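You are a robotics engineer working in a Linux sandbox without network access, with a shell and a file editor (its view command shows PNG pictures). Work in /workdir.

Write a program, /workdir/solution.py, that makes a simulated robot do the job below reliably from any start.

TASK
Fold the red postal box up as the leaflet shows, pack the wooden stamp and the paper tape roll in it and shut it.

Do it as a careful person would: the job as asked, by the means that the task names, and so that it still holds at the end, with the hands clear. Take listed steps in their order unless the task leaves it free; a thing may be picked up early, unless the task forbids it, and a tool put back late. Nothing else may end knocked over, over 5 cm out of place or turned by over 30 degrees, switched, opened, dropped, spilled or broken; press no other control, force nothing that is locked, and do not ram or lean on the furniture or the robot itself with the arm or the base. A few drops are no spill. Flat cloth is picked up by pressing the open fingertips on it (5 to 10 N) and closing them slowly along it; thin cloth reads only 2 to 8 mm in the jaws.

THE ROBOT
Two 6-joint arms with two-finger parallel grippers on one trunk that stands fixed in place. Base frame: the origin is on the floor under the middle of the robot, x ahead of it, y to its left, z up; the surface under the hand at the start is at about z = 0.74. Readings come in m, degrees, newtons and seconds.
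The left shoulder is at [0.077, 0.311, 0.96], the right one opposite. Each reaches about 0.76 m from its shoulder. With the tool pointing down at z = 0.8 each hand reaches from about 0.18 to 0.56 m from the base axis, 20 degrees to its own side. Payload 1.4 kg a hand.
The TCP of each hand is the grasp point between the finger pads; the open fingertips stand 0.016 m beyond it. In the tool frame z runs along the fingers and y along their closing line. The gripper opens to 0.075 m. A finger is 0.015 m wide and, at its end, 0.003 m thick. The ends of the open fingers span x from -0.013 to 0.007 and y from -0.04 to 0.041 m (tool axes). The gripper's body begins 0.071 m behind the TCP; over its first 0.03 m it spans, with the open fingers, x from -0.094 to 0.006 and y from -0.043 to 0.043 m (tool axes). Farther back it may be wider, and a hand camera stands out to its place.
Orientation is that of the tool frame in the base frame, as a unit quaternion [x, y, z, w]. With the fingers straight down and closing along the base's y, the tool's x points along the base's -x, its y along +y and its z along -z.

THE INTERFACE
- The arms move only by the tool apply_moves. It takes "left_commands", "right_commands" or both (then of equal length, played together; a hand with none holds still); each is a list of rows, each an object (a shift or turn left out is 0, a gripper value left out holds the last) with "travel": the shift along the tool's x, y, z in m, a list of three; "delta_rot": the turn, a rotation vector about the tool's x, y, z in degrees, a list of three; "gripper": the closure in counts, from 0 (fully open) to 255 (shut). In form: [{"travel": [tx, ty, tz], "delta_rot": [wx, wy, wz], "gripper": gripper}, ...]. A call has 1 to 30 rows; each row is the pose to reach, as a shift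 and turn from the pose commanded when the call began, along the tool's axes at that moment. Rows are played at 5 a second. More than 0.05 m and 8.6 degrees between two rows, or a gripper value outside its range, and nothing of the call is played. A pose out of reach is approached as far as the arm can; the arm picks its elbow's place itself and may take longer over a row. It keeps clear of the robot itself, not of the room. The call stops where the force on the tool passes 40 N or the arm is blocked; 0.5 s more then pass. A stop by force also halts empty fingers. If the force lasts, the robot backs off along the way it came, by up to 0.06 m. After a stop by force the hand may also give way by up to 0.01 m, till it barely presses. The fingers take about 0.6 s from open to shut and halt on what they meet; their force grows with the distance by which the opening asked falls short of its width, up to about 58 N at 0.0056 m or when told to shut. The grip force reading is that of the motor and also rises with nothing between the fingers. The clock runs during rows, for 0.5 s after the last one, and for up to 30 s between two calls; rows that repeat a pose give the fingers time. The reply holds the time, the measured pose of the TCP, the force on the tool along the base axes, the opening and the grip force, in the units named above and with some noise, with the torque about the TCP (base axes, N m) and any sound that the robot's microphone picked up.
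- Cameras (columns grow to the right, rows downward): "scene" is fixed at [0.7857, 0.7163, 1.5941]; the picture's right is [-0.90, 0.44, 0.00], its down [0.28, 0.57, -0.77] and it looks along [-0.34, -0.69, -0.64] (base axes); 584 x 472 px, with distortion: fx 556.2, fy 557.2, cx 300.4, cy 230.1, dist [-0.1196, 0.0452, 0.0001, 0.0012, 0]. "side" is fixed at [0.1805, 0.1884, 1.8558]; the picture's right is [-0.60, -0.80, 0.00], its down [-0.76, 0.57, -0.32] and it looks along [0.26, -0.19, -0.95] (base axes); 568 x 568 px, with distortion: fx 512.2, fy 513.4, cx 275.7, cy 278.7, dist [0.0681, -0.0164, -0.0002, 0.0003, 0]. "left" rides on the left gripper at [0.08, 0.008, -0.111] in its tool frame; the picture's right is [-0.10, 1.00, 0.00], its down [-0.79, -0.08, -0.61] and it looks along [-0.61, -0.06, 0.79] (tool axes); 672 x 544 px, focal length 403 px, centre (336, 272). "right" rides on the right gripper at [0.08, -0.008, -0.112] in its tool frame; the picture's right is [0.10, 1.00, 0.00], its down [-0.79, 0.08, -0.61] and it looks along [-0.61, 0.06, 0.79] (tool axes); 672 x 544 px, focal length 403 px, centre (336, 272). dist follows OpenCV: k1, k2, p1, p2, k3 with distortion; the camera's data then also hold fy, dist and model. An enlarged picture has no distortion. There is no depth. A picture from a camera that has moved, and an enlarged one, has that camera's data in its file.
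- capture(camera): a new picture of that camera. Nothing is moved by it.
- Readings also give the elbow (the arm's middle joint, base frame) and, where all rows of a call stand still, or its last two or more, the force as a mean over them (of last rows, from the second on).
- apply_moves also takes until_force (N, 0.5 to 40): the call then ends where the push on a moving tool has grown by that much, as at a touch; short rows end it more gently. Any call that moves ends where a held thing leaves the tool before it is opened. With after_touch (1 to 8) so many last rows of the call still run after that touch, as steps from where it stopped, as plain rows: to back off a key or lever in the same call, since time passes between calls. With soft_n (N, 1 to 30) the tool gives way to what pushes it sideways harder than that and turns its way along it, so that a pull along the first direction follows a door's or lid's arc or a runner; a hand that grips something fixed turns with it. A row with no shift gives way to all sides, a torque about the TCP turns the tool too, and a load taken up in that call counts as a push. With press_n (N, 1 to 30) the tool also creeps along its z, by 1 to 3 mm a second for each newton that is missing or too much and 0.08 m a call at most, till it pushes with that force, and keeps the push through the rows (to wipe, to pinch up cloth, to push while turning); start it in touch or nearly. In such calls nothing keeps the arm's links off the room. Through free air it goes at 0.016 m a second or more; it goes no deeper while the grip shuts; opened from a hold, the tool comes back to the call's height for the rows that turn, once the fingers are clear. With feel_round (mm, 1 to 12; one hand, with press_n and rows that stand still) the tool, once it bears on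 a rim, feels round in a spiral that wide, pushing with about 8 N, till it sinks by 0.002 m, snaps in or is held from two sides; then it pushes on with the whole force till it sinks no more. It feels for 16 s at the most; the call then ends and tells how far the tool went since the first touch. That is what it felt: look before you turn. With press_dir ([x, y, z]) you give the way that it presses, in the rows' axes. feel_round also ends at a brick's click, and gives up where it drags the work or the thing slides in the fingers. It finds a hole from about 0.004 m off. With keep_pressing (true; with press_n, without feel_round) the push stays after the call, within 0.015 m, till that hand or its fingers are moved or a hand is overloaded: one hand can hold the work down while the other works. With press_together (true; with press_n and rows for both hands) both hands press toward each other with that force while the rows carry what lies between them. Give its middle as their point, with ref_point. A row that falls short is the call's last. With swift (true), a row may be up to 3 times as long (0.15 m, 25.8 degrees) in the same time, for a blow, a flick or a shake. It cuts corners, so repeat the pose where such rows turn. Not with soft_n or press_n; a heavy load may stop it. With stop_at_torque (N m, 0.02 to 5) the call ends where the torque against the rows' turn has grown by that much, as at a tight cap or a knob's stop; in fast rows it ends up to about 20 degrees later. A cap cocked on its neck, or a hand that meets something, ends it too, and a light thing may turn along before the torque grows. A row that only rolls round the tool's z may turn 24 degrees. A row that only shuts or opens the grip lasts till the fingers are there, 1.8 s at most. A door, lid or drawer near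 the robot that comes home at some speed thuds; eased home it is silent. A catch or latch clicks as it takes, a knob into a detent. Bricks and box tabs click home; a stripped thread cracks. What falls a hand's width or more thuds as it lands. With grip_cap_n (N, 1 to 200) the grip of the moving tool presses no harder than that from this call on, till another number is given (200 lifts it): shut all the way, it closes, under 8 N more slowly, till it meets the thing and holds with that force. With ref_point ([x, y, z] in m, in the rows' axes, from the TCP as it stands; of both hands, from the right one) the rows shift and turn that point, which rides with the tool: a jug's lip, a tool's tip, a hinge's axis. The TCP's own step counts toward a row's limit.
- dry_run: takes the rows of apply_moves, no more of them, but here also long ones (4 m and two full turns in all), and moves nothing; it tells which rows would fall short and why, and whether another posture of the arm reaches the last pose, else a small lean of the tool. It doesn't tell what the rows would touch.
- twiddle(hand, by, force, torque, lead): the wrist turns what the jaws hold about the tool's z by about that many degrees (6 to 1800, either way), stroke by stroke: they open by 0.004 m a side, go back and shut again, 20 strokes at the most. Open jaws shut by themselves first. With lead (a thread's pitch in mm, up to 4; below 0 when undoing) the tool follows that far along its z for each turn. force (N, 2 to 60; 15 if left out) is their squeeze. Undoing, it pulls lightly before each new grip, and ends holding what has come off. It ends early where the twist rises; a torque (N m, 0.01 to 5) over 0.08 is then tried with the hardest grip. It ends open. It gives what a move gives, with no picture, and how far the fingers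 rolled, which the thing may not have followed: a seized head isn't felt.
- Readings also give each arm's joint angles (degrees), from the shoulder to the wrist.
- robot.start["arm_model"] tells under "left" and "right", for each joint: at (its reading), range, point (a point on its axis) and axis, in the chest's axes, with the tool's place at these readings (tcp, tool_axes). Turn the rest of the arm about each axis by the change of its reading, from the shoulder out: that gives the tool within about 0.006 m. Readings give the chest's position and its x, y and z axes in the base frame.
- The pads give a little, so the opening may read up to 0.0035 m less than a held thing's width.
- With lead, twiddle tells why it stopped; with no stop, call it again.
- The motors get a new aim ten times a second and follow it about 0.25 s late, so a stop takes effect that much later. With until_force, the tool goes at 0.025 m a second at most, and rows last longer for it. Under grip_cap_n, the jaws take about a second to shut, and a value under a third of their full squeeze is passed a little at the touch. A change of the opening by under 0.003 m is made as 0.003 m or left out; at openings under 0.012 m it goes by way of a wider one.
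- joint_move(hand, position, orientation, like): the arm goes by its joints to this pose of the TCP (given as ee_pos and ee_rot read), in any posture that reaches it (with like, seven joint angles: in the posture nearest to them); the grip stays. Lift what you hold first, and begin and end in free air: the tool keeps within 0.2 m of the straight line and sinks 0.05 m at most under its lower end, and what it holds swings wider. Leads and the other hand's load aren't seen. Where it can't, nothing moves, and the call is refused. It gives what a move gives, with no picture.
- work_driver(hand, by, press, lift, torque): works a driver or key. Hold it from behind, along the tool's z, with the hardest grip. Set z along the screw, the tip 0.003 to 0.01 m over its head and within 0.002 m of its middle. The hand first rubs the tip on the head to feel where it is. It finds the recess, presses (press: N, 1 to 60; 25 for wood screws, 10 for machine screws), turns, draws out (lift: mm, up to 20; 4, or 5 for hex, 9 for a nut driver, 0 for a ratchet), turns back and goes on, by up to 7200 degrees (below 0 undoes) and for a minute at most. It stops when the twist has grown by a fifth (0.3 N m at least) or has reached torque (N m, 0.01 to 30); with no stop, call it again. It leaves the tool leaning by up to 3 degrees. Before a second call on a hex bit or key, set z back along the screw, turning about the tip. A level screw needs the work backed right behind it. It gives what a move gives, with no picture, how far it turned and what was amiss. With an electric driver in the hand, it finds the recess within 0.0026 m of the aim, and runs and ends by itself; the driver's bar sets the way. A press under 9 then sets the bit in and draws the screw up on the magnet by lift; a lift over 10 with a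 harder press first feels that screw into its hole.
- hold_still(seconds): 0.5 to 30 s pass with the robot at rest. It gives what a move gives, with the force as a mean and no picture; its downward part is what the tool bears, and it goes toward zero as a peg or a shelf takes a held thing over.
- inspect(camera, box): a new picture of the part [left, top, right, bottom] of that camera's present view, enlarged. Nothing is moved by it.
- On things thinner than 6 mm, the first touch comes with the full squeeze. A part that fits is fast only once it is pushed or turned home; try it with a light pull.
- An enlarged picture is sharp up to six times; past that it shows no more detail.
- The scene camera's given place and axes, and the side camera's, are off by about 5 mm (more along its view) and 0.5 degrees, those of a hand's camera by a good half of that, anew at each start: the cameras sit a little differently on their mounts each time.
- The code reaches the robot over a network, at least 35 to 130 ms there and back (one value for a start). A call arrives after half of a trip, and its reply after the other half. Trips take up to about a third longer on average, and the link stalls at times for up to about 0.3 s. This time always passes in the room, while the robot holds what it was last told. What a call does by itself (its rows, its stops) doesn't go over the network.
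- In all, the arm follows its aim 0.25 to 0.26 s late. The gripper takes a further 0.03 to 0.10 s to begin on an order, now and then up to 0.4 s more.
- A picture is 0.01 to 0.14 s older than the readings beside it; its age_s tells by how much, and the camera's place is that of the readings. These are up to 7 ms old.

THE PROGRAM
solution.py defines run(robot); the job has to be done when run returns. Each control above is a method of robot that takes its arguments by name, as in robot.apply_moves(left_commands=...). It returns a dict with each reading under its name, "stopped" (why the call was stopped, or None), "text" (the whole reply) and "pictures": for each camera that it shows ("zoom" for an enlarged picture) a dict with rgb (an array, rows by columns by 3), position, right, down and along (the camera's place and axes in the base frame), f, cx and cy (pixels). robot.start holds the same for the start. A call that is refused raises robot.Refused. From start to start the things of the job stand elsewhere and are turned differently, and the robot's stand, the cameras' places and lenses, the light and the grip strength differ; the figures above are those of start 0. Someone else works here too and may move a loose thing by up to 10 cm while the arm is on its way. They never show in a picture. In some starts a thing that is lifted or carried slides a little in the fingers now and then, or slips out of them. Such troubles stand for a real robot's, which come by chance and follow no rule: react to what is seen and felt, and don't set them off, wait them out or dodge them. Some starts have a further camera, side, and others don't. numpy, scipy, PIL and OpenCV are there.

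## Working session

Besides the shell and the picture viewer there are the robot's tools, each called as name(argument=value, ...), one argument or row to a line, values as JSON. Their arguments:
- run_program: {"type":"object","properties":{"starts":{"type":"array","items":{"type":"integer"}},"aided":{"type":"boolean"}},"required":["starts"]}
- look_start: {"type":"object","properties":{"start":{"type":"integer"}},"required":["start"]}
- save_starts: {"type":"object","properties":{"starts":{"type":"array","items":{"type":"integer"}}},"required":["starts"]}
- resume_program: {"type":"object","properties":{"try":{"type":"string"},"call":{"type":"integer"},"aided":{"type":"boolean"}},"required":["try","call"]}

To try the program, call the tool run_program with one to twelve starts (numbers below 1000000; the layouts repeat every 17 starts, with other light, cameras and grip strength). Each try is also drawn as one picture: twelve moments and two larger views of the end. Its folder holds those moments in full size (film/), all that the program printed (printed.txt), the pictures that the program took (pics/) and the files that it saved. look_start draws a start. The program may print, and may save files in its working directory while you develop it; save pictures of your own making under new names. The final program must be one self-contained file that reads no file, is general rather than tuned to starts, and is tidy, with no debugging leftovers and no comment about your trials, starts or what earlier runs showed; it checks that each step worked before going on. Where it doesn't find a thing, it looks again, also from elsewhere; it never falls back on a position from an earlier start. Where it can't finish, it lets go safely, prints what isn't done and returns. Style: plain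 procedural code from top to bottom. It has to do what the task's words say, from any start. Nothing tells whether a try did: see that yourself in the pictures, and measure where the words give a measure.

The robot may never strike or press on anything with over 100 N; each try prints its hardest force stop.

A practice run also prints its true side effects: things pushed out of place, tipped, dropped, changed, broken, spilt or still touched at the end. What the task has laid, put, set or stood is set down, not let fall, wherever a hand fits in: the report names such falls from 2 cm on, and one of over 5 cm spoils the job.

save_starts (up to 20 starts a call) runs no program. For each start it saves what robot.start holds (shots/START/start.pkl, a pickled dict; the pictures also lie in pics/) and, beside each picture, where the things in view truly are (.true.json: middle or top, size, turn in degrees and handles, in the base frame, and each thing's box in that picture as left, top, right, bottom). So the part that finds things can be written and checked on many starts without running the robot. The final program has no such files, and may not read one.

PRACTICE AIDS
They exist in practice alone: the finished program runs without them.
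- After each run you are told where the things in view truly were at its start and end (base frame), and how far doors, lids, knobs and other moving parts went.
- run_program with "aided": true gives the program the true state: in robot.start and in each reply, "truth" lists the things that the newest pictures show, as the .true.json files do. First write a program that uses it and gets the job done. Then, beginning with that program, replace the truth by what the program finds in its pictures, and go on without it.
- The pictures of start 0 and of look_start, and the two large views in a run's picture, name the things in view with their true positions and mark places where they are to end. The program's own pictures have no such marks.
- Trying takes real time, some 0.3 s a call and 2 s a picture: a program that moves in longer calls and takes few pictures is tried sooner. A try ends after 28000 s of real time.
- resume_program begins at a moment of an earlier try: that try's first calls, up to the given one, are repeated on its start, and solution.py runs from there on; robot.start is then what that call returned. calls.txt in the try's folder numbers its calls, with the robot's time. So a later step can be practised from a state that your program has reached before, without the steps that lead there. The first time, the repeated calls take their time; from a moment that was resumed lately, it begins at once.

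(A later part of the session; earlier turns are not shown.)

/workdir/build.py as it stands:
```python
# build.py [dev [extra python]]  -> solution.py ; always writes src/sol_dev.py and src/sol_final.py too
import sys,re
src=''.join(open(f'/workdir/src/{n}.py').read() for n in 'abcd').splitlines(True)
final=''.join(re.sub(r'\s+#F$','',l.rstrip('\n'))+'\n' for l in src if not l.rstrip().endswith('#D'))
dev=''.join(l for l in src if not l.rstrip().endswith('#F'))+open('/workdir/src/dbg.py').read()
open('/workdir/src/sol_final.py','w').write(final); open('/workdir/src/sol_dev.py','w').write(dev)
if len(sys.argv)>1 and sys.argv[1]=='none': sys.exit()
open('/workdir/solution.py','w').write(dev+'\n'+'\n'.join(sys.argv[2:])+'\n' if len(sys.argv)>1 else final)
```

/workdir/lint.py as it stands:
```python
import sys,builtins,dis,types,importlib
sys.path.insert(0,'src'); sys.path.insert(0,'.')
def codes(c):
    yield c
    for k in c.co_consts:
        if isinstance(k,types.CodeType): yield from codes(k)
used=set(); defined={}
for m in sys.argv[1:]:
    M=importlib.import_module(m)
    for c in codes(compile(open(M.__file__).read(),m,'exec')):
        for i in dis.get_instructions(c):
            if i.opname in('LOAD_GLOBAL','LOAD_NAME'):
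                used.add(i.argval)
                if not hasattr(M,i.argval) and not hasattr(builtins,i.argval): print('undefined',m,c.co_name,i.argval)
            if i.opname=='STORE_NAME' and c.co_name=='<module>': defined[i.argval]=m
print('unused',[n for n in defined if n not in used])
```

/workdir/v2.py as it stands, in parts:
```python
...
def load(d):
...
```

View /tmp/a.png

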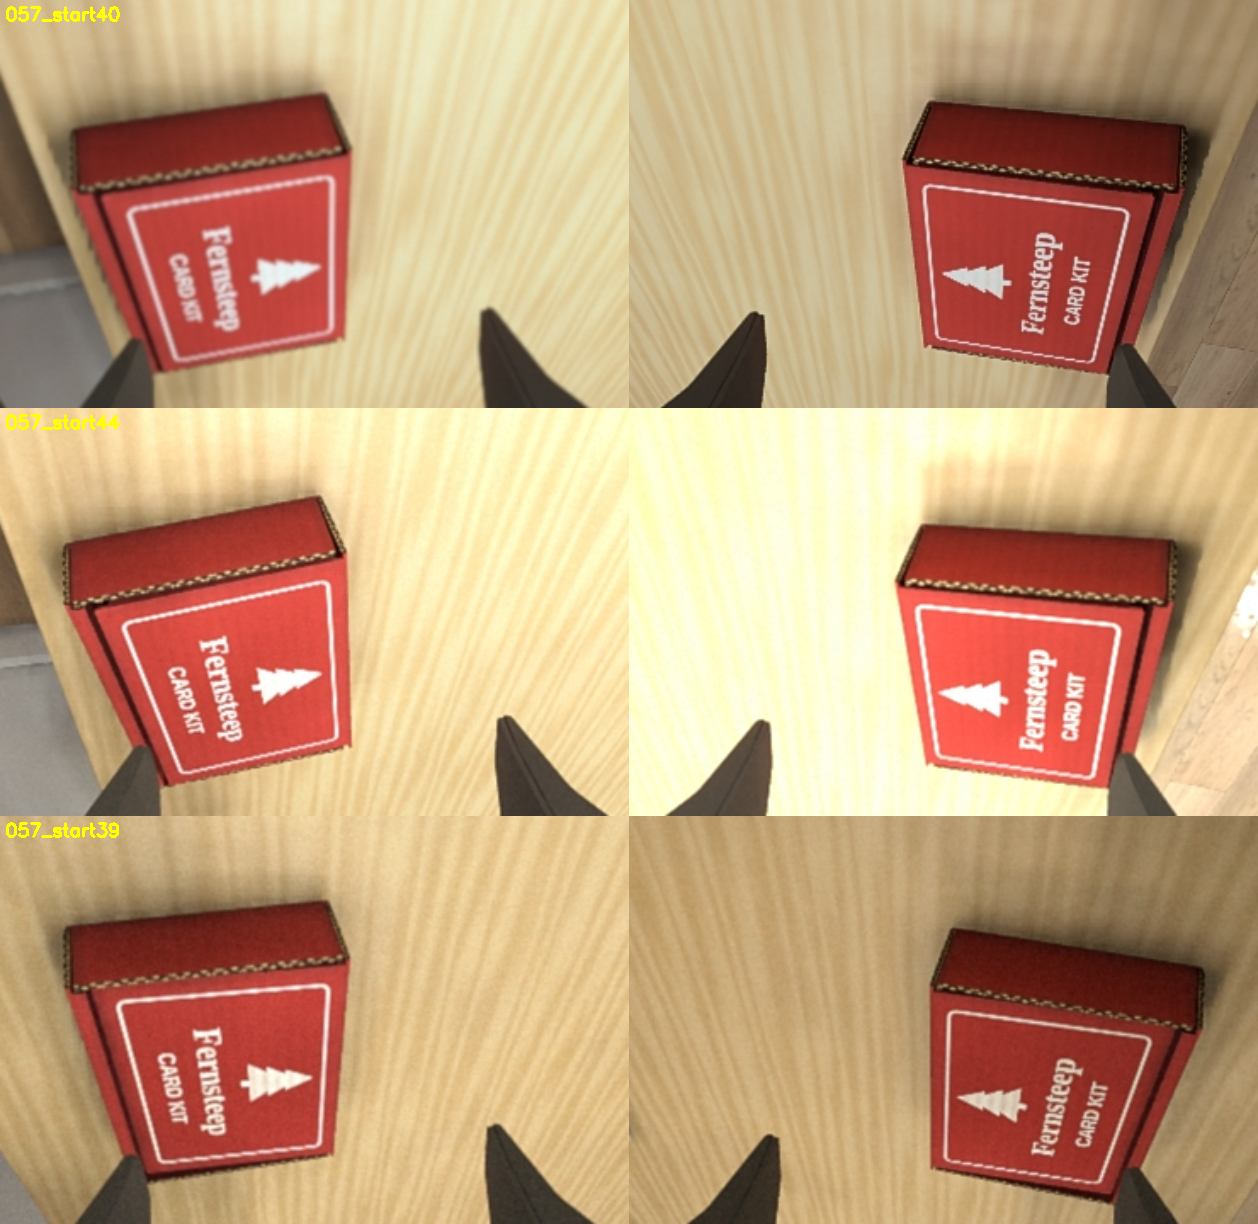

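```bash
cd /workdir; cat > e25.py <<'E'
import sys,pickle,glob,os
for d in sys.argv[2:]:
    ns=sorted(int(os.path.basename(f)[:-4]) for f in glob.glob(f'runs/{d}/st/*.pkl'))[-int(sys.argv[1]):]
    print(d)
    for n in ns:
        S=pickle.load(open(f'runs/{d}/st/{n}.pkl','rb'))['S']; a=S['now']
        print(' ',n,round(S['readings']['clock'],1),[a[k] for k in ('back wall','lid','lid flap','left lid wing','right lid wing','inner wall','wall top')],S['heard'][-60:])
E
python3 e25.py 11 057_start40 057_start44 057_start39 057_start41; grep -h "KEY" runs/057_start4[04]/log.txt | cut -c1-150
```

```text
057_start40
  407 776.8 [88.0, 79.8, 94.7, 87.4, 87.2, 90.0, 89.1] 
  408 781.0 [90.2, 92.8, 87.5, 87.8, 87.2, 90.0, 89.1] 
  409 782.0 [90.1, 92.8, 87.4, 87.8, 87.2, 90.0, 89.1] 
  410 784.3 [87.3, 91.9, 87.6, 87.7, 87.7, 90.0, 89.1] 
  411 785.5 [87.3, 91.9, 87.6, 87.7, 87.7, 90.0, 89.1] 
  412 787.3 [87.3, 91.9, 87.6, 87.7, 87.7, 90.0, 89.1] 
  413 788.6 [87.3, 91.9, 87.6, 87.7, 87.7, 90.0, 89.1] 
  414 790.8 [87.3, 91.9, 87.6, 87.7, 87.7, 90.0, 89.1] 
  415 790.8 [87.3, 91.9, 87.6, 87.7, 87.7, 90.0, 89.1] 
  416 790.8 [87.3, 91.9, 87.6, 87.7, 87.7, 90.0, 89.1] 
  417 799.4 [87.3, 91.9, 87.6, 87.7, 87.7, 90.0, 89.1] 
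057_start44
  386 728.8 [88.9, 78.9, 95.8, 87.4, 88.9, 90.0, 89.2] 
  387 732.9 [90.2, 92.8, 87.4, 87.8, 88.9, 90.0, 89.1] 
  388 733.9 [89.7, 92.7, 87.5, 87.8, 88.9, 90.0, 89.1] 
  389 736.3 [87.3, 91.8, 87.7, 87.7, 88.8, 90.0, 89.1] 
  390 737.5 [87.3, 91.8, 87.7, 87.7, 88.8, 90.0, 89.1] 
  391 739.2 [87.3, 91.8, 87.7, 87.7, 88.8, 90.0, 89.1] 
  392 740.4 [87.3, 91.8, 87.7, 87.7, 88.8, 90.0, 89.1] 
  393 742.6 [87.3, 91.8, 87.7, 87.7, 88.8, 90.0, 89.1] 
  394 742.6 [87.3, 91.8, 87.7, 87.7, 88.8, 90.0, 89.1] 
  395 742.6 [87.3, 91.8, 87.7, 87.7, 88.8, 90.0, 89.1] 
  396 751.1 [87.3, 91.8, 87.7, 87.7, 88.8, 90.0, 89.1] 
057_start39
  360 697.5 [89.5, 80.5, 95.9, 87.5, 87.1, 89.9, 89.2] 
  361 701.6 [90.1, 92.9, 87.3, 87.8, 87.1, 90.0, 89.2] 
  362 702.8 [90.0, 93.0, 87.2, 87.8, 87.1, 90.0, 89.2] 
  363 705.2 [90.0, 93.0, 87.2, 87.8, 87.8, 90.0, 89.2] 
  364 706.4 [90.0, 93.0, 87.2, 87.8, 87.8, 90.0, 89.2] 
  365 708.1 [90.0, 93.0, 87.2, 87.8, 87.8, 90.0, 89.2] 
  366 709.3 [90.0, 93.0, 87.2, 87.8, 87.8, 90.0, 89.2] 
  367 711.5 [90.0, 93.0, 87.2, 87.8, 87.8, 90.0, 89.2] 
  368 711.5 [90.0, 93.0, 87.2, 87.8, 87.8, 90.0, 89.2] 
  369 711.5 [90.0, 93.0, 87.2, 87.8, 87.8, 90.0, 89.2] 
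  370 719.9 [90.0, 93.0, 87.2, 87.8, 87.8, 90.0, 89.2] 
057_start41
  375 748.6 [88.8, 81.4, 95.0, 89.0, 88.5, 89.5, 89.7] 
  376 752.9 [88.2, 94.8, 85.0, 89.0, 88.5, 89.5, 89.7] 
  377 753.9 [88.1, 94.8, 84.9, 89.0, 88.5, 89.5, 89.7] 
  378 756.4 [88.1, 94.8, 84.9, 89.0, 88.5, 89.5, 89.7] 
  379 757.6 [88.1, 94.8, 84.9, 89.0, 88.5, 89.5, 89.7] 
  380 759.4 [88.1, 94.8, 84.9, 89.0, 88.5, 89.5, 89.7] 
  381 760.7 [88.1, 94.8, 84.9, 89.0, 88.5, 89.5, 89.7] 
  382 762.9 [88.1, 94.8, 84.9, 89.0, 88.5, 89.5, 89.7] 
  383 762.9 [88.1, 94.8, 84.9, 89.0, 88.5, 89.5, 89.7] 
  384 762.9 [88.1, 94.8, 84.9, 89.0, 88.5, 89.5, 89.7] 
  385 771.5 [88.1, 94.8, 84.9, 89.0, 88.5, 89.5, 89.7] 
[222] KEY heard click, click
[200] KEY heard click, click
```

```bash
cd /workdir && python3 build.py && python3 lint.py sol_final; wc -l solution.py; head -60 solution.py; ls
```

```text
unused ['__doc__', 'run']
1720 solution.py
"""Fold the red postal box, pack the stamp and the tape in it, and shut it.

The flat blank is found by its colour and serves as the target on which both arms are calibrated. Each crease is then
folded past its angle, as card springs back, and after each fold the hands' cameras measure the box against a model of it.

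Poses are 4 x 4 matrices. The box's frame has its origin under the middle of the box's floor, x toward the lid, y to the
left and z up. Places given in that frame for the fingers are in mm, forces in N, crease angles in degrees from flat.
In the folds, h is the working hand, o the other one, and s is 1 on the left and -1 on the right.
"""
import itertools
import re

import cv2
import numpy as np
from scipy.optimize import least_squares
from scipy.spatial import cKDTree
from scipy.spatial.transform import Rotation

HANDS = ("left", "right")
OTHER = {"left": "right", "right": "left"}
SIGN = {"left": 1, "right": -1}
TABLE = 0.74
BACK = [-1, 0, 0]

STATE = {}  # what is known of the robot, the box and the things
ARM = {}  # the geometry of each arm


class Failed(Exception):
    """A step did not go as it should."""


def need(condition, otherwise):
    if not condition:
        raise Failed(otherwise)


# ---------------------------------------------------------------- Geometry

def unit(v):
    v = np.asarray(v, float)
    return v / np.linalg.norm(v)


def rot(vec):
    x, y, z = vec
    a = (x * x + y * y + z * z) ** 0.5
    if a < 1e-12:
        return np.eye(3)
    k = np.array([[0, -z, y], [z, 0, -x], [-y, x, 0]]) / a
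    return np.eye(3) + np.sin(a) * k + (1 - np.cos(a)) * (k @ k)


def rotvec(R):
    w = np.array([R[2, 1] - R[1, 2], R[0, 2] - R[2, 0], R[1, 0] - R[0, 1]]) / 2
    s, c = np.linalg.norm(w), (np.trace(R) - 1) / 2
    if s < 1e-4:
        return w if c > 0 else Rotation.from_matrix(R).as_rotvec()
    return w * np.arctan2(s, c) / s

build.py
cals.pkl
cams.py
chk.py
dev
e1.py
e10.py
e11.py
e12.py
e13.py
e14.py
e15.py
e16.py
e17.py
e18.py
e19.py
e2.py
e20.py
e21.py
e22.py
e23.py
e24.py
e25.py
e3.py
e4.py
e5.py
e6.py
e7.py
e8.py
e9.py
endpic.py
eq.py
hovers.pkl
last.sh
lg.sh
lint.py
ll.sh
pics
piv.py
rect.py
runs
sheet.py
shots
show.py
solution.py
src
start0
top.py
v0.py
v1.py
v2.py
v3.out
v3.py
v4.py
v5.py
v6.py
v7.py
v8.py
```

run_program(
  starts=[47,48,49,51,52,53,54,55,56,57,58,59],
)

```text
start 47: the program ran to its end; ended at 776 s after 378 calls; force stops 0; side effects: none; picture: runs/058_start47/film.png
truly, at the start (base frame, m): red postal box middle [0.439, 0.011, 0.741], turned -97.0 degrees; wooden stamp middle [0.509, 0.242, 0.749], turned 15.0 degrees; red postal box inside top [0.441, 0.011, 0.743], turned -97.0 degrees; paper tape roll middle [0.52, -0.21, 0.749], turned 89.0 degrees
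truly, at the end (base frame, m): red postal box middle [0.335, 0.015, 0.741], turned -88.0 degrees; wooden stamp middle [0.341, 0.049, 0.752], turned -41.0 degrees; red postal box inside top [0.336, 0.015, 0.743], turned -88.0 degrees; paper tape roll middle [0.344, -0.02, 0.752], turned 113.0 degrees; red postal box left side middle [0.332, 0.097, 0.766], turned to 89.7 degrees (shut 90.0, open 0.0); red postal box left lid wing middle [0.337, 0.093, 0.768], turned to 89.4 degrees (shut 90.0, open 0.0); red postal box right side middle [0.337, -0.066, 0.766], turned to 89.7 degrees (shut 90.0, open 0.0); red postal box right lid wing middle [0.342, -0.062, 0.768], turned to 87.8 degrees (shut 90.0, open 0.0); red postal box left front ear middle [0.267, 0.066, 0.766], turned to 89.6 degrees (shut 90.0, open 0.0); red postal box right front ear middle [0.27, -0.039, 0.766], turned to 89.6 degrees (shut 90.0, open 0.0); red postal box left back ear middle [0.399, 0.072, 0.766], turned to 89.4 degrees (shut 90.0, open 0.0); red postal box right back ear middle [0.402, -0.037, 0.766], turned to 89.4 degrees (shut 90.0, open 0.0); red postal box wall top middle [0.269, 0.013, 0.79], turned to 89.0 degrees (shut 90.0, open 0.0); red postal box lid middle [0.341, 0.015, 0.786], turned to 94.9 degrees (shut 90.0, open 0.0); red postal box inner wall middle [0.272, 0.013, 0.766], turned to 90.2 degrees (shut 90.0, open 0.0); red postal box front wall middle [0.265, 0.013, 0.766], turned to 89.4 degrees (shut 90.0, open 0.0)
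truly, parts that move: red postal box left front ear turns from 90 (shut) to 0 (open) degrees: -0 at the start, -29.2 to 152.7 on the way, 89.6 at the end; red postal box right front ear turns from 90 (shut) to 0 (open) degrees: -0 at the start, -25.6 to 152.4 on the way, 89.6 at the end; red postal box left side turns from 90 (shut) to 0 (open) degrees: -0 at the start, -0.1 to 147 on the way, 89.7 at the end; red postal box right side turns from 90 (shut) to 0 (open) degrees: -0 at the start, -0 to 145.4 on the way, 89.7 at the end; red postal box inner wall turns from 90 (shut) to 0 (open) degrees: -0 at the start, -0 to 110.3 on the way, 90.2 at the end; red postal box wall top turns from 90 (shut) to 0 (open) degrees: -0 at the start, -0 to 98.3 on the way, 89 at the end; red postal box right back ear turns from 90 (shut) to 0 (open) degrees: 0 at the start, -25.6 to 153.2 on the way, 89.4 at the end; red postal box front wall turns from 90 (shut) to 0 (open) degrees: -0 at the start, -0 to 90.6 on the way, 89.4 at the end
The box is folded, packed and shut.

start 48: the program ran to its end; ended at 908 s after 468 calls; force stops 0; side effects: none; picture: runs/058_start48/film.png
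truly, at the start (base frame, m): red postal box middle [0.296, 0.003, 0.741], turned -89.0 degrees; wooden stamp middle [0.328, 0.204, 0.749], turned 24.0 degrees; red postal box inside top [0.298, 0.003, 0.743], turned -89.0 degrees; paper tape roll middle [0.352, -0.279, 0.749], turned 60.0 degrees; red postal box left side middle [0.294, 0.108, 0.741], turned to -0.0 degrees (shut 90.0, open 0.0); red postal box left back ear middle [0.387, 0.11, 0.741], turned to 0.0 degrees (shut 90.0, open 0.0); red postal box left front ear middle [0.2, 0.107, 0.741], turned to -0.0 degrees (shut 90.0, open 0.0); red postal box back wall middle [0.389, 0.004, 0.741], turned to -0.0 degrees (shut 90.0, open 0.0); red postal box front wall middle [0.203, 0.001, 0.741], turned to -0.0 degrees (shut 90.0, open 0.0); red postal box left lid wing middle [0.479, 0.1, 0.741], turned to 0.0 degrees (shut 90.0, open 0.0); red postal box wall top middle [0.175, 0.001, 0.741], turned to -0.0 degrees (shut 90.0, open 0.0); red postal box inner wall middle [0.148, 0.001, 0.741], turned to -0.0 degrees (shut 90.0, open 0.0); red postal box lid middle [0.477, 0.005, 0.741], turned to -0.0 degrees (shut 90.0, open 0.0); red postal box right side middle [0.297, -0.103, 0.741], turned to -0.0 degrees (shut 90.0, open 0.0); red postal box right back ear middle [0.39, -0.101, 0.741], turned to 0.0 degrees (shut 90.0, open 0.0); red postal box right front ear middle [0.203, -0.104, 0.741], turned to -0.0 degrees (shut 90.0, open 0.0)
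truly, at the end (base frame, m): red postal box middle [0.34, 0.005, 0.741], turned -89.0 degrees; wooden stamp middle [0.347, 0.037, 0.752], turned -43.0 degrees; red postal box inside top [0.342, 0.005, 0.743], turned -89.0 degrees; paper tape roll middle [0.348, -0.031, 0.752], turned 106.0 degrees; red postal box left side middle [0.339, 0.087, 0.766], turned to 89.5 degrees (shut 90.0, open 0.0); red postal box left lid wing middle [0.341, 0.083, 0.768], turned to 87.8 degrees (shut 90.0, open 0.0); red postal box right side middle [0.342, -0.076, 0.766], turned to 89.5 degrees (shut 90.0, open 0.0); red postal box right lid wing middle [0.345, -0.072, 0.768], turned to 87.8 degrees (shut 90.0, open 0.0); red postal box left front ear middle [0.273, 0.056, 0.766], turned to 89.6 degrees (shut 90.0, open 0.0); red postal box right front ear middle [0.275, -0.049, 0.766], turned to 89.6 degrees (shut 90.0, open 0.0); red postal box left back ear middle [0.405, 0.061, 0.766], turned to 89.7 degrees (shut 90.0, open 0.0); red postal box right back ear middle [0.407, -0.048, 0.766], turned to 89.7 degrees (shut 90.0, open 0.0); red postal box wall top middle [0.274, 0.004, 0.79], turned to 88.9 degrees (shut 90.0, open 0.0); red postal box lid middle [0.345, 0.005, 0.786], turned to 92.7 degrees (shut 90.0, open 0.0); red postal box inner wall middle [0.278, 0.004, 0.766], turned to 90.2 degrees (shut 90.0, open 0.0); red postal box front wall middle [0.271, 0.004, 0.766], turned to 89.4 degrees (shut 90.0, open 0.0)
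truly, parts that move: red postal box left side turns from 90 (shut) to 0 (open) degrees: -0 at the start, -0.1 to 143.8 on the way, 89.5 at the end; red postal box left back ear turns from 90 (shut) to 0 (open) degrees: 0 at the start, -21.4 to 152.1 on the way, 89.7 at the end; red postal box left front ear turns from 90 (shut) to 0 (open) degrees: -0 at the start, -21.4 to 151.7 on the way, 89.6 at the end; red postal box back wall turns from 90 (shut) to 0 (open) degrees: -0 at the start, -1.9 to 90.5 on the way, 90.2 at the end; red postal box front wall turns from 90 (shut) to 0 (open) degrees: -0 at the start, -0.1 to 90.8 on the way, 89.4 at the end; red postal box left lid wing turns from 90 (shut) to 0 (open) degrees: 0 at the start, 0 to 147.7 on the way, 87.8 at the end; red postal box wall top turns from 90 (shut) to 0 (open) degrees: -0 at the start, -0 to 98.4 on the way, 88.9 at the end; red postal box inner wall turns from 90 (shut) to 0 (open) degrees: -0 at the start, -0 to 106.5 on the way, 90.2 at the end
The box is folded, packed and shut.

start 49: the program ran to its end; ended at 739 s after 384 calls; force stops 0; side effects: none; picture: runs/058_start49/film.png
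truly, at the start (base frame, m): red postal box middle [0.456, -0.052, 0.741], turned -69.0 degrees; wooden stamp middle [0.41, 0.122, 0.749], turned 22.0 degrees; red postal box inside top [0.457, -0.051, 0.743], turned -69.0 degrees; paper tape roll middle [0.394, -0.327, 0.749], turned 122.0 degrees; red postal box left front ear middle [0.33, 0.014, 0.741], turned to -0.0 degrees (shut 90.0, open 0.0); red postal box left side middle [0.419, 0.047, 0.741], turned to -0.0 degrees (shut 90.0, open 0.0); red postal box front wall middle [0.368, -0.084, 0.741], turned to -0.0 degrees (shut 90.0, open 0.0); red postal box wall top middle [0.343, -0.094, 0.741], turned to -0.0 degrees (shut 90.0, open 0.0); red postal box inner wall middle [0.317, -0.103, 0.741], turned to 0.0 degrees (shut 90.0, open 0.0); red postal box left back ear middle [0.505, 0.08, 0.741], turned to 0.0 degrees (shut 90.0, open 0.0); red postal box back wall middle [0.543, -0.019, 0.741], turned to -0.0 degrees (shut 90.0, open 0.0); red postal box right front ear middle [0.404, -0.184, 0.741], turned to -0.0 degrees (shut 90.0, open 0.0); red postal box left lid wing middle [0.595, 0.102, 0.741], turned to 0.0 degrees (shut 90.0, open 0.0); red postal box right side middle [0.493, -0.151, 0.741], turned to -0.0 degrees (shut 90.0, open 0.0); red postal box lid middle [0.625, 0.012, 0.741], turned to 0.0 degrees (shut 90.0, open 0.0); red postal box right back ear middle [0.579, -0.118, 0.741], turned to 0.0 degrees (shut 90.0, open 0.0)
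truly, at the end (base frame, m): red postal box middle [0.347, 0.005, 0.741], turned -90.0 degrees; wooden stamp middle [0.357, 0.037, 0.752], turned -42.0 degrees; red postal box inside top [0.349, 0.005, 0.743], turned -90.0 degrees; paper tape roll middle [0.357, -0.03, 0.752], turned 163.0 degrees; red postal box left side middle [0.348, 0.087, 0.766], turned to 89.6 degrees (shut 90.0, open 0.0); red postal box right side middle [0.347, -0.077, 0.766], turned to 89.6 degrees (shut 90.0, open 0.0); red postal box left lid wing middle [0.351, 0.082, 0.768], turned to 90.0 degrees (shut 90.0, open 0.0); red postal box right lid wing middle [0.351, -0.073, 0.768], turned to 87.8 degrees (shut 90.0, open 0.0); red postal box left front ear middle [0.282, 0.058, 0.766], turned to 89.6 degrees (shut 90.0, open 0.0); red postal box right front ear middle [0.281, -0.047, 0.766], turned to 89.6 degrees (shut 90.0, open 0.0); red postal box right back ear middle [0.413, -0.05, 0.766], turned to 89.5 degrees (shut 90.0, open 0.0); red postal box left back ear middle [0.414, 0.059, 0.766], turned to 89.5 degrees (shut 90.0, open 0.0); red postal box wall top middle [0.281, 0.005, 0.79], turned to 88.0 degrees (shut 90.0, open 0.0); red postal box front wall middle [0.278, 0.005, 0.766], turned to 89.4 degrees (shut 90.0, open 0.0); red postal box inner wall middle [0.285, 0.005, 0.766], turned to 91.1 degrees (shut 90.0, open 0.0); red postal box lid middle [0.353, 0.005, 0.786], turned to 93.4 degrees (shut 90.0, open 0.0)
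truly, parts that move: red postal box left front ear turns from 90 (shut) to 0 (open) degrees: -0 at the start, -17.6 to 153.3 on the way, 89.6 at the end; red postal box left side turns from 90 (shut) to 0 (open) degrees: -0 at the start, -0 to 142.5 on the way, 89.6 at the end; red postal box front wall turns from 90 (shut) to 0 (open) degrees: -0 at the start, -0 to 90.7 on the way, 89.4 at the end; red postal box wall top turns from 90 (shut) to 0 (open) degrees: -0 at the start, -0 to 98.3 on the way, 88 at the end; red postal box inner wall turns from 90 (shut) to 0 (open) degrees: 0 at the start, 0 to 112.1 on the way, 91.1 at the end; red postal box left back ear turns from 90 (shut) to 0 (open) degrees: 0 at the start, -17.6 to 156 on the way, 89.5 at the end; red postal box back wall turns from 90 (shut) to 0 (open) degrees: -0 at the start, -1.1 to 90.5 on the way, 89.5 at the end; red postal box right front ear turns from 90 (shut) to 0 (open) degrees: -0 at the start, -24.4 to 151.5 on the way, 89.6 at the end
shift_thing: the stamp is not under the hand
The box is folded, packed and shut.

start 51: the program ran to its end; ended at 714 s after 366 calls; force stops 0; side effects: none; picture: runs/058_start51/film.png
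truly, at the start (base frame, m): red postal box middle [0.389, -0.012, 0.741], turned -97.0 degrees; wooden stamp middle [0.374, 0.184, 0.749], turned -5.0 degrees; red postal box inside top [0.391, -0.012, 0.743], turned -97.0 degrees; paper tape roll middle [0.388, -0.258, 0.749], turned 84.0 degrees; red postal box right front ear middle [0.281, -0.104, 0.741], turned to -0.0 degrees (shut 90.0, open 0.0); red postal box right side middle [0.375, -0.117, 0.741], turned to -0.0 degrees (shut 90.0, open 0.0); red postal box front wall middle [0.296, 0.0, 0.741], turned to -0.0 degrees (shut 90.0, open 0.0); red postal box wall top middle [0.269, 0.004, 0.741], turned to -0.0 degrees (shut 90.0, open 0.0); red postal box inner wall middle [0.242, 0.007, 0.741], turned to 0.0 degrees (shut 90.0, open 0.0); red postal box right back ear middle [0.467, -0.128, 0.741], turned to 0.0 degrees (shut 90.0, open 0.0); red postal box back wall middle [0.481, -0.024, 0.741], turned to -0.0 degrees (shut 90.0, open 0.0); red postal box left front ear middle [0.308, 0.105, 0.741], turned to -0.0 degrees (shut 90.0, open 0.0); red postal box left side middle [0.402, 0.093, 0.741], turned to -0.0 degrees (shut 90.0, open 0.0); red postal box right lid wing middle [0.559, -0.129, 0.741], turned to 0.0 degrees (shut 90.0, open 0.0); red postal box lid middle [0.569, -0.035, 0.741], turned to 0.0 degrees (shut 90.0, open 0.0); red postal box left back ear middle [0.494, 0.081, 0.741], turned to 0.0 degrees (shut 90.0, open 0.0)
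truly, at the end (base frame, m): red postal box middle [0.331, 0.008, 0.741], turned -90.0 degrees; wooden stamp middle [0.338, 0.039, 0.752], turned -46.0 degrees; red postal box inside top [0.333, 0.008, 0.743], turned -90.0 degrees; red postal box left side middle [0.331, 0.09, 0.766], turned to 89.6 degrees (shut 90.0, open 0.0); red postal box left lid wing middle [0.335, 0.086, 0.768], turned to 87.8 degrees (shut 90.0, open 0.0); red postal box right side middle [0.331, -0.073, 0.766], turned to 89.6 degrees (shut 90.0, open 0.0); red postal box right lid wing middle [0.335, -0.069, 0.768], turned to 87.8 degrees (shut 90.0, open 0.0); red postal box left front ear middle [0.265, 0.061, 0.766], turned to 89.6 degrees (shut 90.0, open 0.0); red postal box right front ear middle [0.265, -0.044, 0.766], turned to 89.6 degrees (shut 90.0, open 0.0); red postal box left back ear middle [0.397, 0.063, 0.766], turned to 89.5 degrees (shut 90.0, open 0.0); red postal box right back ear middle [0.397, -0.046, 0.766], turned to 89.5 degrees (shut 90.0, open 0.0); red postal box wall top middle [0.265, 0.009, 0.79], turned to 88.7 degrees (shut 90.0, open 0.0); red postal box lid middle [0.337, 0.008, 0.786], turned to 94.2 degrees (shut 90.0, open 0.0); red postal box inner wall middle [0.269, 0.009, 0.766], turned to 90.5 degrees (shut 90.0, open 0.0); red postal box front wall middle [0.262, 0.009, 0.766], turned to 89.4 degrees (shut 90.0, open 0.0); red postal box lid flap middle [0.273, 0.009, 0.763], turned to 85.7 degrees (shut 90.0, open 0.0)
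truly, parts that move: red postal box right front ear turns from 90 (shut) to 0 (open) degrees: -0 at the start, -27.9 to 154.8 on the way, 89.6 at the end; red postal box right side turns from 90 (shut) to 0 (open) degrees: -0 at the start, -0.1 to 146.5 on the way, 89.6 at the end; red postal box front wall turns from 90 (shut) to 0 (open) degrees: -0 at the start, -0 to 90.6 on the way, 89.4 at the end; red postal box wall top turns from 90 (shut) to 0 (open) degrees: -0 at the start, -0 to 98.4 on the way, 88.7 at the end; red postal box inner wall turns from 90 (shut) to 0 (open) degrees: 0 at the start, 0 to 110.2 on the way, 90.5 at the end; red postal box right back ear turns from 90 (shut) to 0 (open) degrees: 0 at the start, -27.9 to 154.2 on the way, 89.5 at the end; red postal box back wall turns from 90 (shut) to 0 (open) degrees: -0 at the start, -1.2 to 90.5 on the way, 88.8 at the end; red postal box left front ear turns from 90 (shut) to 0 (open) degrees: -0 at the start, -19.5 to 150.5 on the way, 89.6 at the end
The box is folded, packed and shut.

start 52: the program ran to its end; ended at 918 s after 484 calls; force stops 0; side effects: none; picture: runs/058_start52/film.png
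truly, at the start (base frame, m): red postal box middle [0.317, -0.007, 0.741], turned -92.0 degrees; wooden stamp middle [0.302, 0.176, 0.749], turned 2.0 degrees; red postal box inside top [0.319, -0.008, 0.743], turned -92.0 degrees; paper tape roll middle [0.316, -0.282, 0.749], turned 126.0 degrees; red postal box left side middle [0.32, 0.098, 0.741], turned to -0.0 degrees (shut 90.0, open 0.0); red postal box left back ear middle [0.413, 0.095, 0.741], turned to 0.0 degrees (shut 90.0, open 0.0); red postal box left front ear middle [0.226, 0.101, 0.741], turned to -0.0 degrees (shut 90.0, open 0.0); red postal box back wall middle [0.411, -0.01, 0.741], turned to -0.0 degrees (shut 90.0, open 0.0); red postal box front wall middle [0.224, -0.005, 0.741], turned to -0.0 degrees (shut 90.0, open 0.0); red postal box wall top middle [0.197, -0.004, 0.741], turned to -0.0 degrees (shut 90.0, open 0.0); red postal box inner wall middle [0.17, -0.003, 0.741], turned to 0.0 degrees (shut 90.0, open 0.0); red postal box left lid wing middle [0.504, 0.082, 0.741], turned to 0.0 degrees (shut 90.0, open 0.0); red postal box right side middle [0.314, -0.113, 0.741], turned to -0.0 degrees (shut 90.0, open 0.0); red postal box lid middle [0.499, -0.013, 0.741], turned to 0.0 degrees (shut 90.0, open 0.0); red postal box right back ear middle [0.407, -0.116, 0.741], turned to 0.0 degrees (shut 90.0, open 0.0); red postal box right front ear middle [0.22, -0.11, 0.741], turned to -0.0 degrees (shut 90.0, open 0.0)
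truly, at the end (base frame, m): red postal box middle [0.328, 0.008, 0.741], turned -90.0 degrees; wooden stamp middle [0.338, 0.038, 0.752], turned -45.0 degrees; red postal box inside top [0.33, 0.008, 0.743], turned -90.0 degrees; paper tape roll middle [0.335, -0.027, 0.752], turned 168.0 degrees; red postal box left side middle [0.328, 0.089, 0.766], turned to 89.6 degrees (shut 90.0, open 0.0); red postal box left lid wing middle [0.332, 0.085, 0.768], turned to 87.8 degrees (shut 90.0, open 0.0); red postal box right side middle [0.328, -0.074, 0.766], turned to 89.6 degrees (shut 90.0, open 0.0); red postal box right lid wing middle [0.332, -0.07, 0.768], turned to 87.8 degrees (shut 90.0, open 0.0); red postal box left front ear middle [0.262, 0.06, 0.766], turned to 89.6 degrees (shut 90.0, open 0.0); red postal box right front ear middle [0.262, -0.045, 0.766], turned to 89.6 degrees (shut 90.0, open 0.0); red postal box left back ear middle [0.394, 0.062, 0.766], turned to 89.5 degrees (shut 90.0, open 0.0); red postal box right back ear middle [0.394, -0.047, 0.766], turned to 89.5 degrees (shut 90.0, open 0.0); red postal box wall top middle [0.262, 0.008, 0.79], turned to 89.5 degrees (shut 90.0, open 0.0); red postal box lid middle [0.334, 0.008, 0.786], turned to 94.2 degrees (shut 90.0, open 0.0); red postal box inner wall middle [0.266, 0.008, 0.766], turned to 89.6 degrees (shut 90.0, open 0.0); red postal box front wall middle [0.259, 0.008, 0.766], turned to 89.4 degrees (shut 90.0, open 0.0)
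truly, parts that move: red postal box left side turns from 90 (shut) to 0 (open) degrees: -0 at the start, -0.2 to 146.9 on the way, 89.6 at the end; red postal box left back ear turns from 90 (shut) to 0 (open) degrees: 0 at the start, -28.4 to 154.4 on the way, 89.5 at the end; red postal box left front ear turns from 90 (shut) to 0 (open) degrees: -0 at the start, -28.4 to 152.8 on the way, 89.6 at the end; red postal box back wall turns from 90 (shut) to 0 (open) degrees: -0 at the start, -1 to 90.5 on the way, 88.7 at the end; red postal box front wall turns from 90 (shut) to 0 (open) degrees: -0 at the start, -0 to 90.6 on the way, 89.4 at the end; red postal box wall top turns from 90 (shut) to 0 (open) degrees: -0 at the start, -0 to 98.3 on the way, 89.5 at the end; red postal box inner wall turns from 90 (shut) to 0 (open) degrees: 0 at the start, 0 to 105.6 on the way, 89.6 at the end; red postal box left lid wing turns from 90 (shut) to 0 (open) degrees: 0 at the start, 0 to 143.9 on the way, 87.8 at the end
The box is folded, packed and shut.

start 53: the program ran to its end; ended at 728 s after 379 calls; force stops 0; side effects: none; picture: runs/058_start53/film.png
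truly, at the start (base frame, m): red postal box middle [0.414, 0.011, 0.741], turned -77.0 degrees; wooden stamp middle [0.42, 0.211, 0.749], turned -16.0 degrees; red postal box inside top [0.416, 0.012, 0.743], turned -77.0 degrees; paper tape roll middle [0.343, -0.265, 0.749], turned 68.0 degrees; red postal box right front ear middle [0.346, -0.113, 0.741], turned to -0.0 degrees (shut 90.0, open 0.0); red postal box right side middle [0.439, -0.092, 0.741], turned to -0.0 degrees (shut 90.0, open 0.0); red postal box front wall middle [0.324, -0.01, 0.741], turned to -0.0 degrees (shut 90.0, open 0.0); red postal box wall top middle [0.297, -0.016, 0.741], turned to -0.0 degrees (shut 90.0, open 0.0); red postal box inner wall middle [0.271, -0.022, 0.741], turned to 0.0 degrees (shut 90.0, open 0.0); red postal box right back ear middle [0.529, -0.07, 0.741], turned to 0.0 degrees (shut 90.0, open 0.0); red postal box left front ear middle [0.298, 0.092, 0.741], turned to -0.0 degrees (shut 90.0, open 0.0); red postal box left side middle [0.39, 0.114, 0.741], turned to -0.0 degrees (shut 90.0, open 0.0); red postal box back wall middle [0.505, 0.033, 0.741], turned to -0.0 degrees (shut 90.0, open 0.0); red postal box left back ear middle [0.481, 0.135, 0.741], turned to 0.0 degrees (shut 90.0, open 0.0); red postal box right lid wing middle [0.615, -0.039, 0.741], turned to 0.0 degrees (shut 90.0, open 0.0); red postal box lid middle [0.591, 0.053, 0.741], turned to 0.0 degrees (shut 90.0, open 0.0)
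truly, at the end (base frame, m): red postal box middle [0.324, 0.0, 0.741], turned -92.0 degrees; wooden stamp middle [0.333, 0.032, 0.752], turned -45.0 degrees; red postal box inside top [0.326, 0.0, 0.743], turned -92.0 degrees; paper tape roll middle [0.33, -0.034, 0.752], turned 96.0 degrees; red postal box left side middle [0.327, 0.082, 0.766], turned to 89.5 degrees (shut 90.0, open 0.0); red postal box left lid wing middle [0.33, 0.078, 0.768], turned to 87.8 degrees (shut 90.0, open 0.0); red postal box right side middle [0.322, -0.082, 0.766], turned to 89.5 degrees (shut 90.0, open 0.0); red postal box right lid wing middle [0.325, -0.077, 0.768], turned to 89.3 degrees (shut 90.0, open 0.0); red postal box left front ear middle [0.26, 0.055, 0.766], turned to 89.6 degrees (shut 90.0, open 0.0); red postal box right front ear middle [0.257, -0.05, 0.766], turned to 89.6 degrees (shut 90.0, open 0.0); red postal box left back ear middle [0.392, 0.053, 0.766], turned to 89.7 degrees (shut 90.0, open 0.0); red postal box right back ear middle [0.389, -0.056, 0.766], turned to 89.7 degrees (shut 90.0, open 0.0); red postal box wall top middle [0.258, 0.002, 0.79], turned to 89.0 degrees (shut 90.0, open 0.0); red postal box lid middle [0.329, 0.0, 0.786], turned to 92.8 degrees (shut 90.0, open 0.0); red postal box inner wall middle [0.262, 0.002, 0.766], turned to 90.1 degrees (shut 90.0, open 0.0); red postal box front wall middle [0.255, 0.002, 0.766], turned to 89.4 degrees (shut 90.0, open 0.0)
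truly, parts that move: red postal box right front ear turns from 90 (shut) to 0 (open) degrees: -0 at the start, -26.1 to 153.6 on the way, 89.6 at the end; red postal box right side turns from 90 (shut) to 0 (open) degrees: -0 at the start, -0.1 to 145.5 on the way, 89.5 at the end; red postal box front wall turns from 90 (shut) to 0 (open) degrees: -0 at the start, -0 to 90.6 on the way, 89.4 at the end; red postal box wall top turns from 90 (shut) to 0 (open) degrees: -0 at the start, -0 to 98.3 on the way, 89 at the end; red postal box inner wall turns from 90 (shut) to 0 (open) degrees: 0 at the start, 0 to 110 on the way, 90.1 at the end; red postal box right back ear turns from 90 (shut) to 0 (open) degrees: 0 at the start, -26.1 to 151.3 on the way, 89.7 at the end; red postal box left front ear turns from 90 (shut) to 0 (open) degrees: -0 at the start, -22.8 to 151.9 on the way, 89.6 at the end; red postal box left side turns from 90 (shut) to 0 (open) degrees: -0 at the start, -0.1 to 144.3 on the way, 89.5 at the end
The box is folded, packed and shut.

start 54: the program ran to its end; ended at 699 s after 355 calls; force stops 0; side effects: none; picture: runs/058_start54/film.png
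truly, at the start (base frame, m): red postal box middle [0.332, 0.022, 0.741], turned -101.0 degrees; wooden stamp middle [0.303, 0.279, 0.749], turned 3.0 degrees; red postal box inside top [0.334, 0.021, 0.743], turned -101.0 degrees; paper tape roll middle [0.363, -0.186, 0.749], turned 117.0 degrees; red postal box right side middle [0.312, -0.082, 0.741], turned to -0.0 degrees (shut 90.0, open 0.0); red postal box right back ear middle [0.403, -0.1, 0.741], turned to 0.0 degrees (shut 90.0, open 0.0); red postal box right front ear middle [0.218, -0.063, 0.741], turned to -0.0 degrees (shut 90.0, open 0.0); red postal box back wall middle [0.424, 0.004, 0.741], turned to -0.0 degrees (shut 90.0, open 0.0); red postal box front wall middle [0.241, 0.04, 0.741], turned to -0.0 degrees (shut 90.0, open 0.0); red postal box left front ear middle [0.259, 0.144, 0.741], turned to -0.0 degrees (shut 90.0, open 0.0); red postal box left side middle [0.353, 0.125, 0.741], turned to -0.0 degrees (shut 90.0, open 0.0); red postal box wall top middle [0.214, 0.045, 0.741], turned to -0.0 degrees (shut 90.0, open 0.0); red postal box right lid wing middle [0.494, -0.107, 0.741], turned to 0.0 degrees (shut 90.0, open 0.0); red postal box inner wall middle [0.187, 0.05, 0.741], turned to 0.0 degrees (shut 90.0, open 0.0); red postal box lid middle [0.51, -0.013, 0.741], turned to 0.0 degrees (shut 90.0, open 0.0); red postal box left back ear middle [0.444, 0.107, 0.741], turned to 0.0 degrees (shut 90.0, open 0.0)
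truly, at the end (base frame, m): red postal box middle [0.333, -0.002, 0.741], turned -88.0 degrees; wooden stamp middle [0.34, 0.029, 0.752], turned -43.0 degrees; red postal box inside top [0.335, -0.002, 0.743], turned -88.0 degrees; paper tape roll middle [0.342, -0.036, 0.752], turned 146.0 degrees; red postal box right side middle [0.336, -0.084, 0.766], turned to 89.5 degrees (shut 90.0, open 0.0); red postal box right lid wing middle [0.34, -0.079, 0.772], turned to 87.7 degrees (shut 90.0, open 0.0); red postal box left side middle [0.331, 0.08, 0.766], turned to 89.5 degrees (shut 90.0, open 0.0); red postal box left lid wing middle [0.335, 0.075, 0.772], turned to 89.6 degrees (shut 90.0, open 0.0); red postal box right front ear middle [0.269, -0.056, 0.766], turned to 89.6 degrees (shut 90.0, open 0.0); red postal box left front ear middle [0.266, 0.048, 0.766], turned to 89.6 degrees (shut 90.0, open 0.0); red postal box left back ear middle [0.398, 0.055, 0.766], turned to 89.4 degrees (shut 90.0, open 0.0); red postal box right back ear middle [0.401, -0.054, 0.766], turned to 89.4 degrees (shut 90.0, open 0.0); red postal box wall top middle [0.267, -0.004, 0.79], turned to 89.3 degrees (shut 90.0, open 0.0); red postal box lid middle [0.341, -0.002, 0.79], turned to 92.2 degrees (shut 90.0, open 0.0); red postal box lid flap middle [0.276, -0.004, 0.771], turned to 87.3 degrees (shut 90.0, open 0.0); red postal box front wall middle [0.264, -0.004, 0.766], turned to 89.4 degrees (shut 90.0, open 0.0)
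truly, parts that move: red postal box right side turns from 90 (shut) to 0 (open) degrees: -0 at the start, -0.1 to 146.9 on the way, 89.5 at the end; red postal box right back ear turns from 90 (shut) to 0 (open) degrees: 0 at the start, -28.6 to 151.3 on the way, 89.4 at the end; red postal box right front ear turns from 90 (shut) to 0 (open) degrees: -0 at the start, -28.7 to 151.8 on the way, 89.6 at the end; red postal box back wall turns from 90 (shut) to 0 (open) degrees: -0 at the start, -3.2 to 90.5 on the way, 87.3 at the end; red postal box front wall turns from 90 (shut) to 0 (open) degrees: -0 at the start, -0 to 90.6 on the way, 89.4 at the end; red postal box left front ear turns from 90 (shut) to 0 (open) degrees: -0 at the start, -26.8 to 151.1 on the way, 89.6 at the end; red postal box left side turns from 90 (shut) to 0 (open) degrees: -0 at the start, -0.1 to 145.8 on the way, 89.5 at the end; red postal box wall top turns from 90 (shut) to 0 (open) degrees: -0 at the start, -0 to 98.3 on the way, 89.3 at the end
The box is folded, packed and shut.

start 55: the program ran to its end; ended at 711 s after 363 calls; force stops 0; side effects: none; picture: runs/058_start55/film.png
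truly, at the start (base frame, m): red postal box middle [0.45, -0.014, 0.741], turned -72.0 degrees; wooden stamp middle [0.509, 0.265, 0.749], turned 17.0 degrees; red postal box inside top [0.452, -0.014, 0.743], turned -72.0 degrees; paper tape roll middle [0.497, -0.227, 0.749], turned 88.0 degrees; red postal box right front ear middle [0.393, -0.144, 0.741], turned to -0.0 degrees (shut 90.0, open 0.0)
truly, at the end (base frame, m): red postal box middle [0.345, 0.003, 0.741], turned -91.0 degrees; wooden stamp middle [0.353, 0.036, 0.752], turned -45.0 degrees; red postal box inside top [0.346, 0.003, 0.743], turned -91.0 degrees; paper tape roll middle [0.353, -0.031, 0.752], turned 116.0 degrees; red postal box left side middle [0.346, 0.085, 0.766], turned to 89.5 degrees (shut 90.0, open 0.0); red postal box left lid wing middle [0.349, 0.081, 0.768], turned to 87.8 degrees (shut 90.0, open 0.0); red postal box right side middle [0.344, -0.079, 0.766], turned to 89.5 degrees (shut 90.0, open 0.0); red postal box right lid wing middle [0.347, -0.075, 0.768], turned to 87.8 degrees (shut 90.0, open 0.0); red postal box left front ear middle [0.28, 0.056, 0.766], turned to 89.6 degrees (shut 90.0, open 0.0); red postal box right front ear middle [0.278, -0.049, 0.766], turned to 89.6 degrees (shut 90.0, open 0.0); red postal box left back ear middle [0.411, 0.057, 0.766], turned to 89.6 degrees (shut 90.0, open 0.0); red postal box right back ear middle [0.41, -0.053, 0.766], turned to 89.6 degrees (shut 90.0, open 0.0); red postal box wall top middle [0.279, 0.004, 0.79], turned to 89.4 degrees (shut 90.0, open 0.0); red postal box lid middle [0.35, 0.003, 0.786], turned to 93.3 degrees (shut 90.0, open 0.0); red postal box inner wall middle [0.283, 0.004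, 0.766], turned to 89.8 degrees (shut 90.0, open 0.0); red postal box front wall middle [0.275, 0.004, 0.766], turned to 89.4 degrees (shut 90.0, open 0.0)
truly, parts that move: red postal box right front ear turns from 90 (shut) to 0 (open) degrees: -0 at the start, -29.1 to 153.8 on the way, 89.6 at the end; red postal box left side turns from 90 (shut) to 0 (open) degrees: -0 at the start, -0.1 to 144.9 on the way, 89.5 at the end; red postal box left front ear turns from 90 (shut) to 0 (open) degrees: -0 at the start, -24.5 to 152.7 on the way, 89.6 at the end; red postal box inner wall turns from 90 (shut) to 0 (open) degrees: -0 at the start, -0 to 110.2 on the way, 89.8 at the end; red postal box wall top turns from 90 (shut) to 0 (open) degrees: -0 at the start, -0 to 98.4 on the way, 89.4 at the end; red postal box right side turns from 90 (shut) to 0 (open) degrees: -0 at the start, -0.1 to 147 on the way, 89.5 at the end; red postal box left back ear turns from 90 (shut) to 0 (open) degrees: 0 at the start, -24.5 to 151.1 on the way, 89.6 at the end; red postal box front wall turns from 90 (shut) to 0 (open) degrees: -0 at the start, -0 to 90.6 on the way, 89.4 at the end
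The box is folded, packed and shut.

start 56: the program ran to its end; ended at 689 s after 352 calls; force stops 0; side effects: none; picture: runs/058_start56/film.png
truly, at the start (base frame, m): red postal box middle [0.375, -0.004, 0.741], turned -80.0 degrees; wooden stamp middle [0.376, 0.194, 0.749], turned -7.0 degrees; red postal box inside top [0.376, -0.004, 0.743], turned -80.0 degrees; paper tape roll middle [0.404, -0.221, 0.749], turned 83.0 degrees; red postal box right front ear middle [0.299, -0.124, 0.741], turned to -0.0 degrees (shut 90.0, open 0.0); red postal box right side middle [0.393, -0.108, 0.741], turned to -0.0 degrees (shut 90.0, open 0.0); red postal box front wall middle [0.283, -0.02, 0.741], turned to -0.0 degrees (shut 90.0, open 0.0); red postal box wall top middle [0.256, -0.025, 0.741], turned to -0.0 degrees (shut 90.0, open 0.0); red postal box inner wall middle [0.229, -0.029, 0.741], turned to 0.0 degrees (shut 90.0, open 0.0); red postal box right back ear middle [0.484, -0.092, 0.741], turned to 0.0 degrees (shut 90.0, open 0.0); red postal box left side middle [0.357, 0.1, 0.741], turned to -0.0 degrees (shut 90.0, open 0.0); red postal box left front ear middle [0.263, 0.084, 0.741], turned to -0.0 degrees (shut 90.0, open 0.0); red postal box back wall middle [0.467, 0.012, 0.741], turned to -0.0 degrees (shut 90.0, open 0.0); red postal box left back ear middle [0.448, 0.115, 0.741], turned to 0.0 degrees (shut 90.0, open 0.0); red postal box right lid wing middle [0.572, -0.067, 0.741], turned to 0.0 degrees (shut 90.0, open 0.0); red postal box lid middle [0.553, 0.027, 0.741], turned to 0.0 degrees (shut 90.0, open 0.0)
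truly, at the end (base frame, m): red postal box middle [0.352, -0.006, 0.741], turned -91.0 degrees; wooden stamp middle [0.376, 0.194, 0.749], turned -7.0 degrees; red postal box inside top [0.353, -0.006, 0.743], turned -91.0 degrees; paper tape roll middle [0.404, -0.221, 0.749], turned 83.0 degrees; red postal box right side middle [0.351, -0.088, 0.766], turned to 89.1 degrees (shut 90.0, open 0.0); red postal box left side middle [0.353, 0.076, 0.766], turned to 89.1 degrees (shut 90.0, open 0.0); red postal box right front ear middle [0.285, -0.058, 0.766], turned to 89.6 degrees (shut 90.0, open 0.0); red postal box left front ear middle [0.286, 0.047, 0.766], turned to 89.6 degrees (shut 90.0, open 0.0); red postal box right back ear middle [0.419, -0.062, 0.766], turned to 84.3 degrees (shut 90.0, open 0.0); red postal box left back ear middle [0.42, 0.048, 0.766], turned to 86.0 degrees (shut 90.0, open 0.0); red postal box left lid wing middle [0.519, 0.076, 0.805], turned to 64.8 degrees (shut 90.0, open 0.0); red postal box right lid wing middle [0.517, -0.087, 0.806], turned to 84.8 degrees (shut 90.0, open 0.0); red postal box wall top middle [0.286, -0.005, 0.79], turned to 89.0 degrees (shut 90.0, open 0.0); red postal box inner wall middle [0.29, -0.005, 0.766], turned to 90.1 degrees (shut 90.0, open 0.0); red postal box front wall middle [0.282, -0.005, 0.766], turned to 89.4 degrees (shut 90.0, open 0.0)
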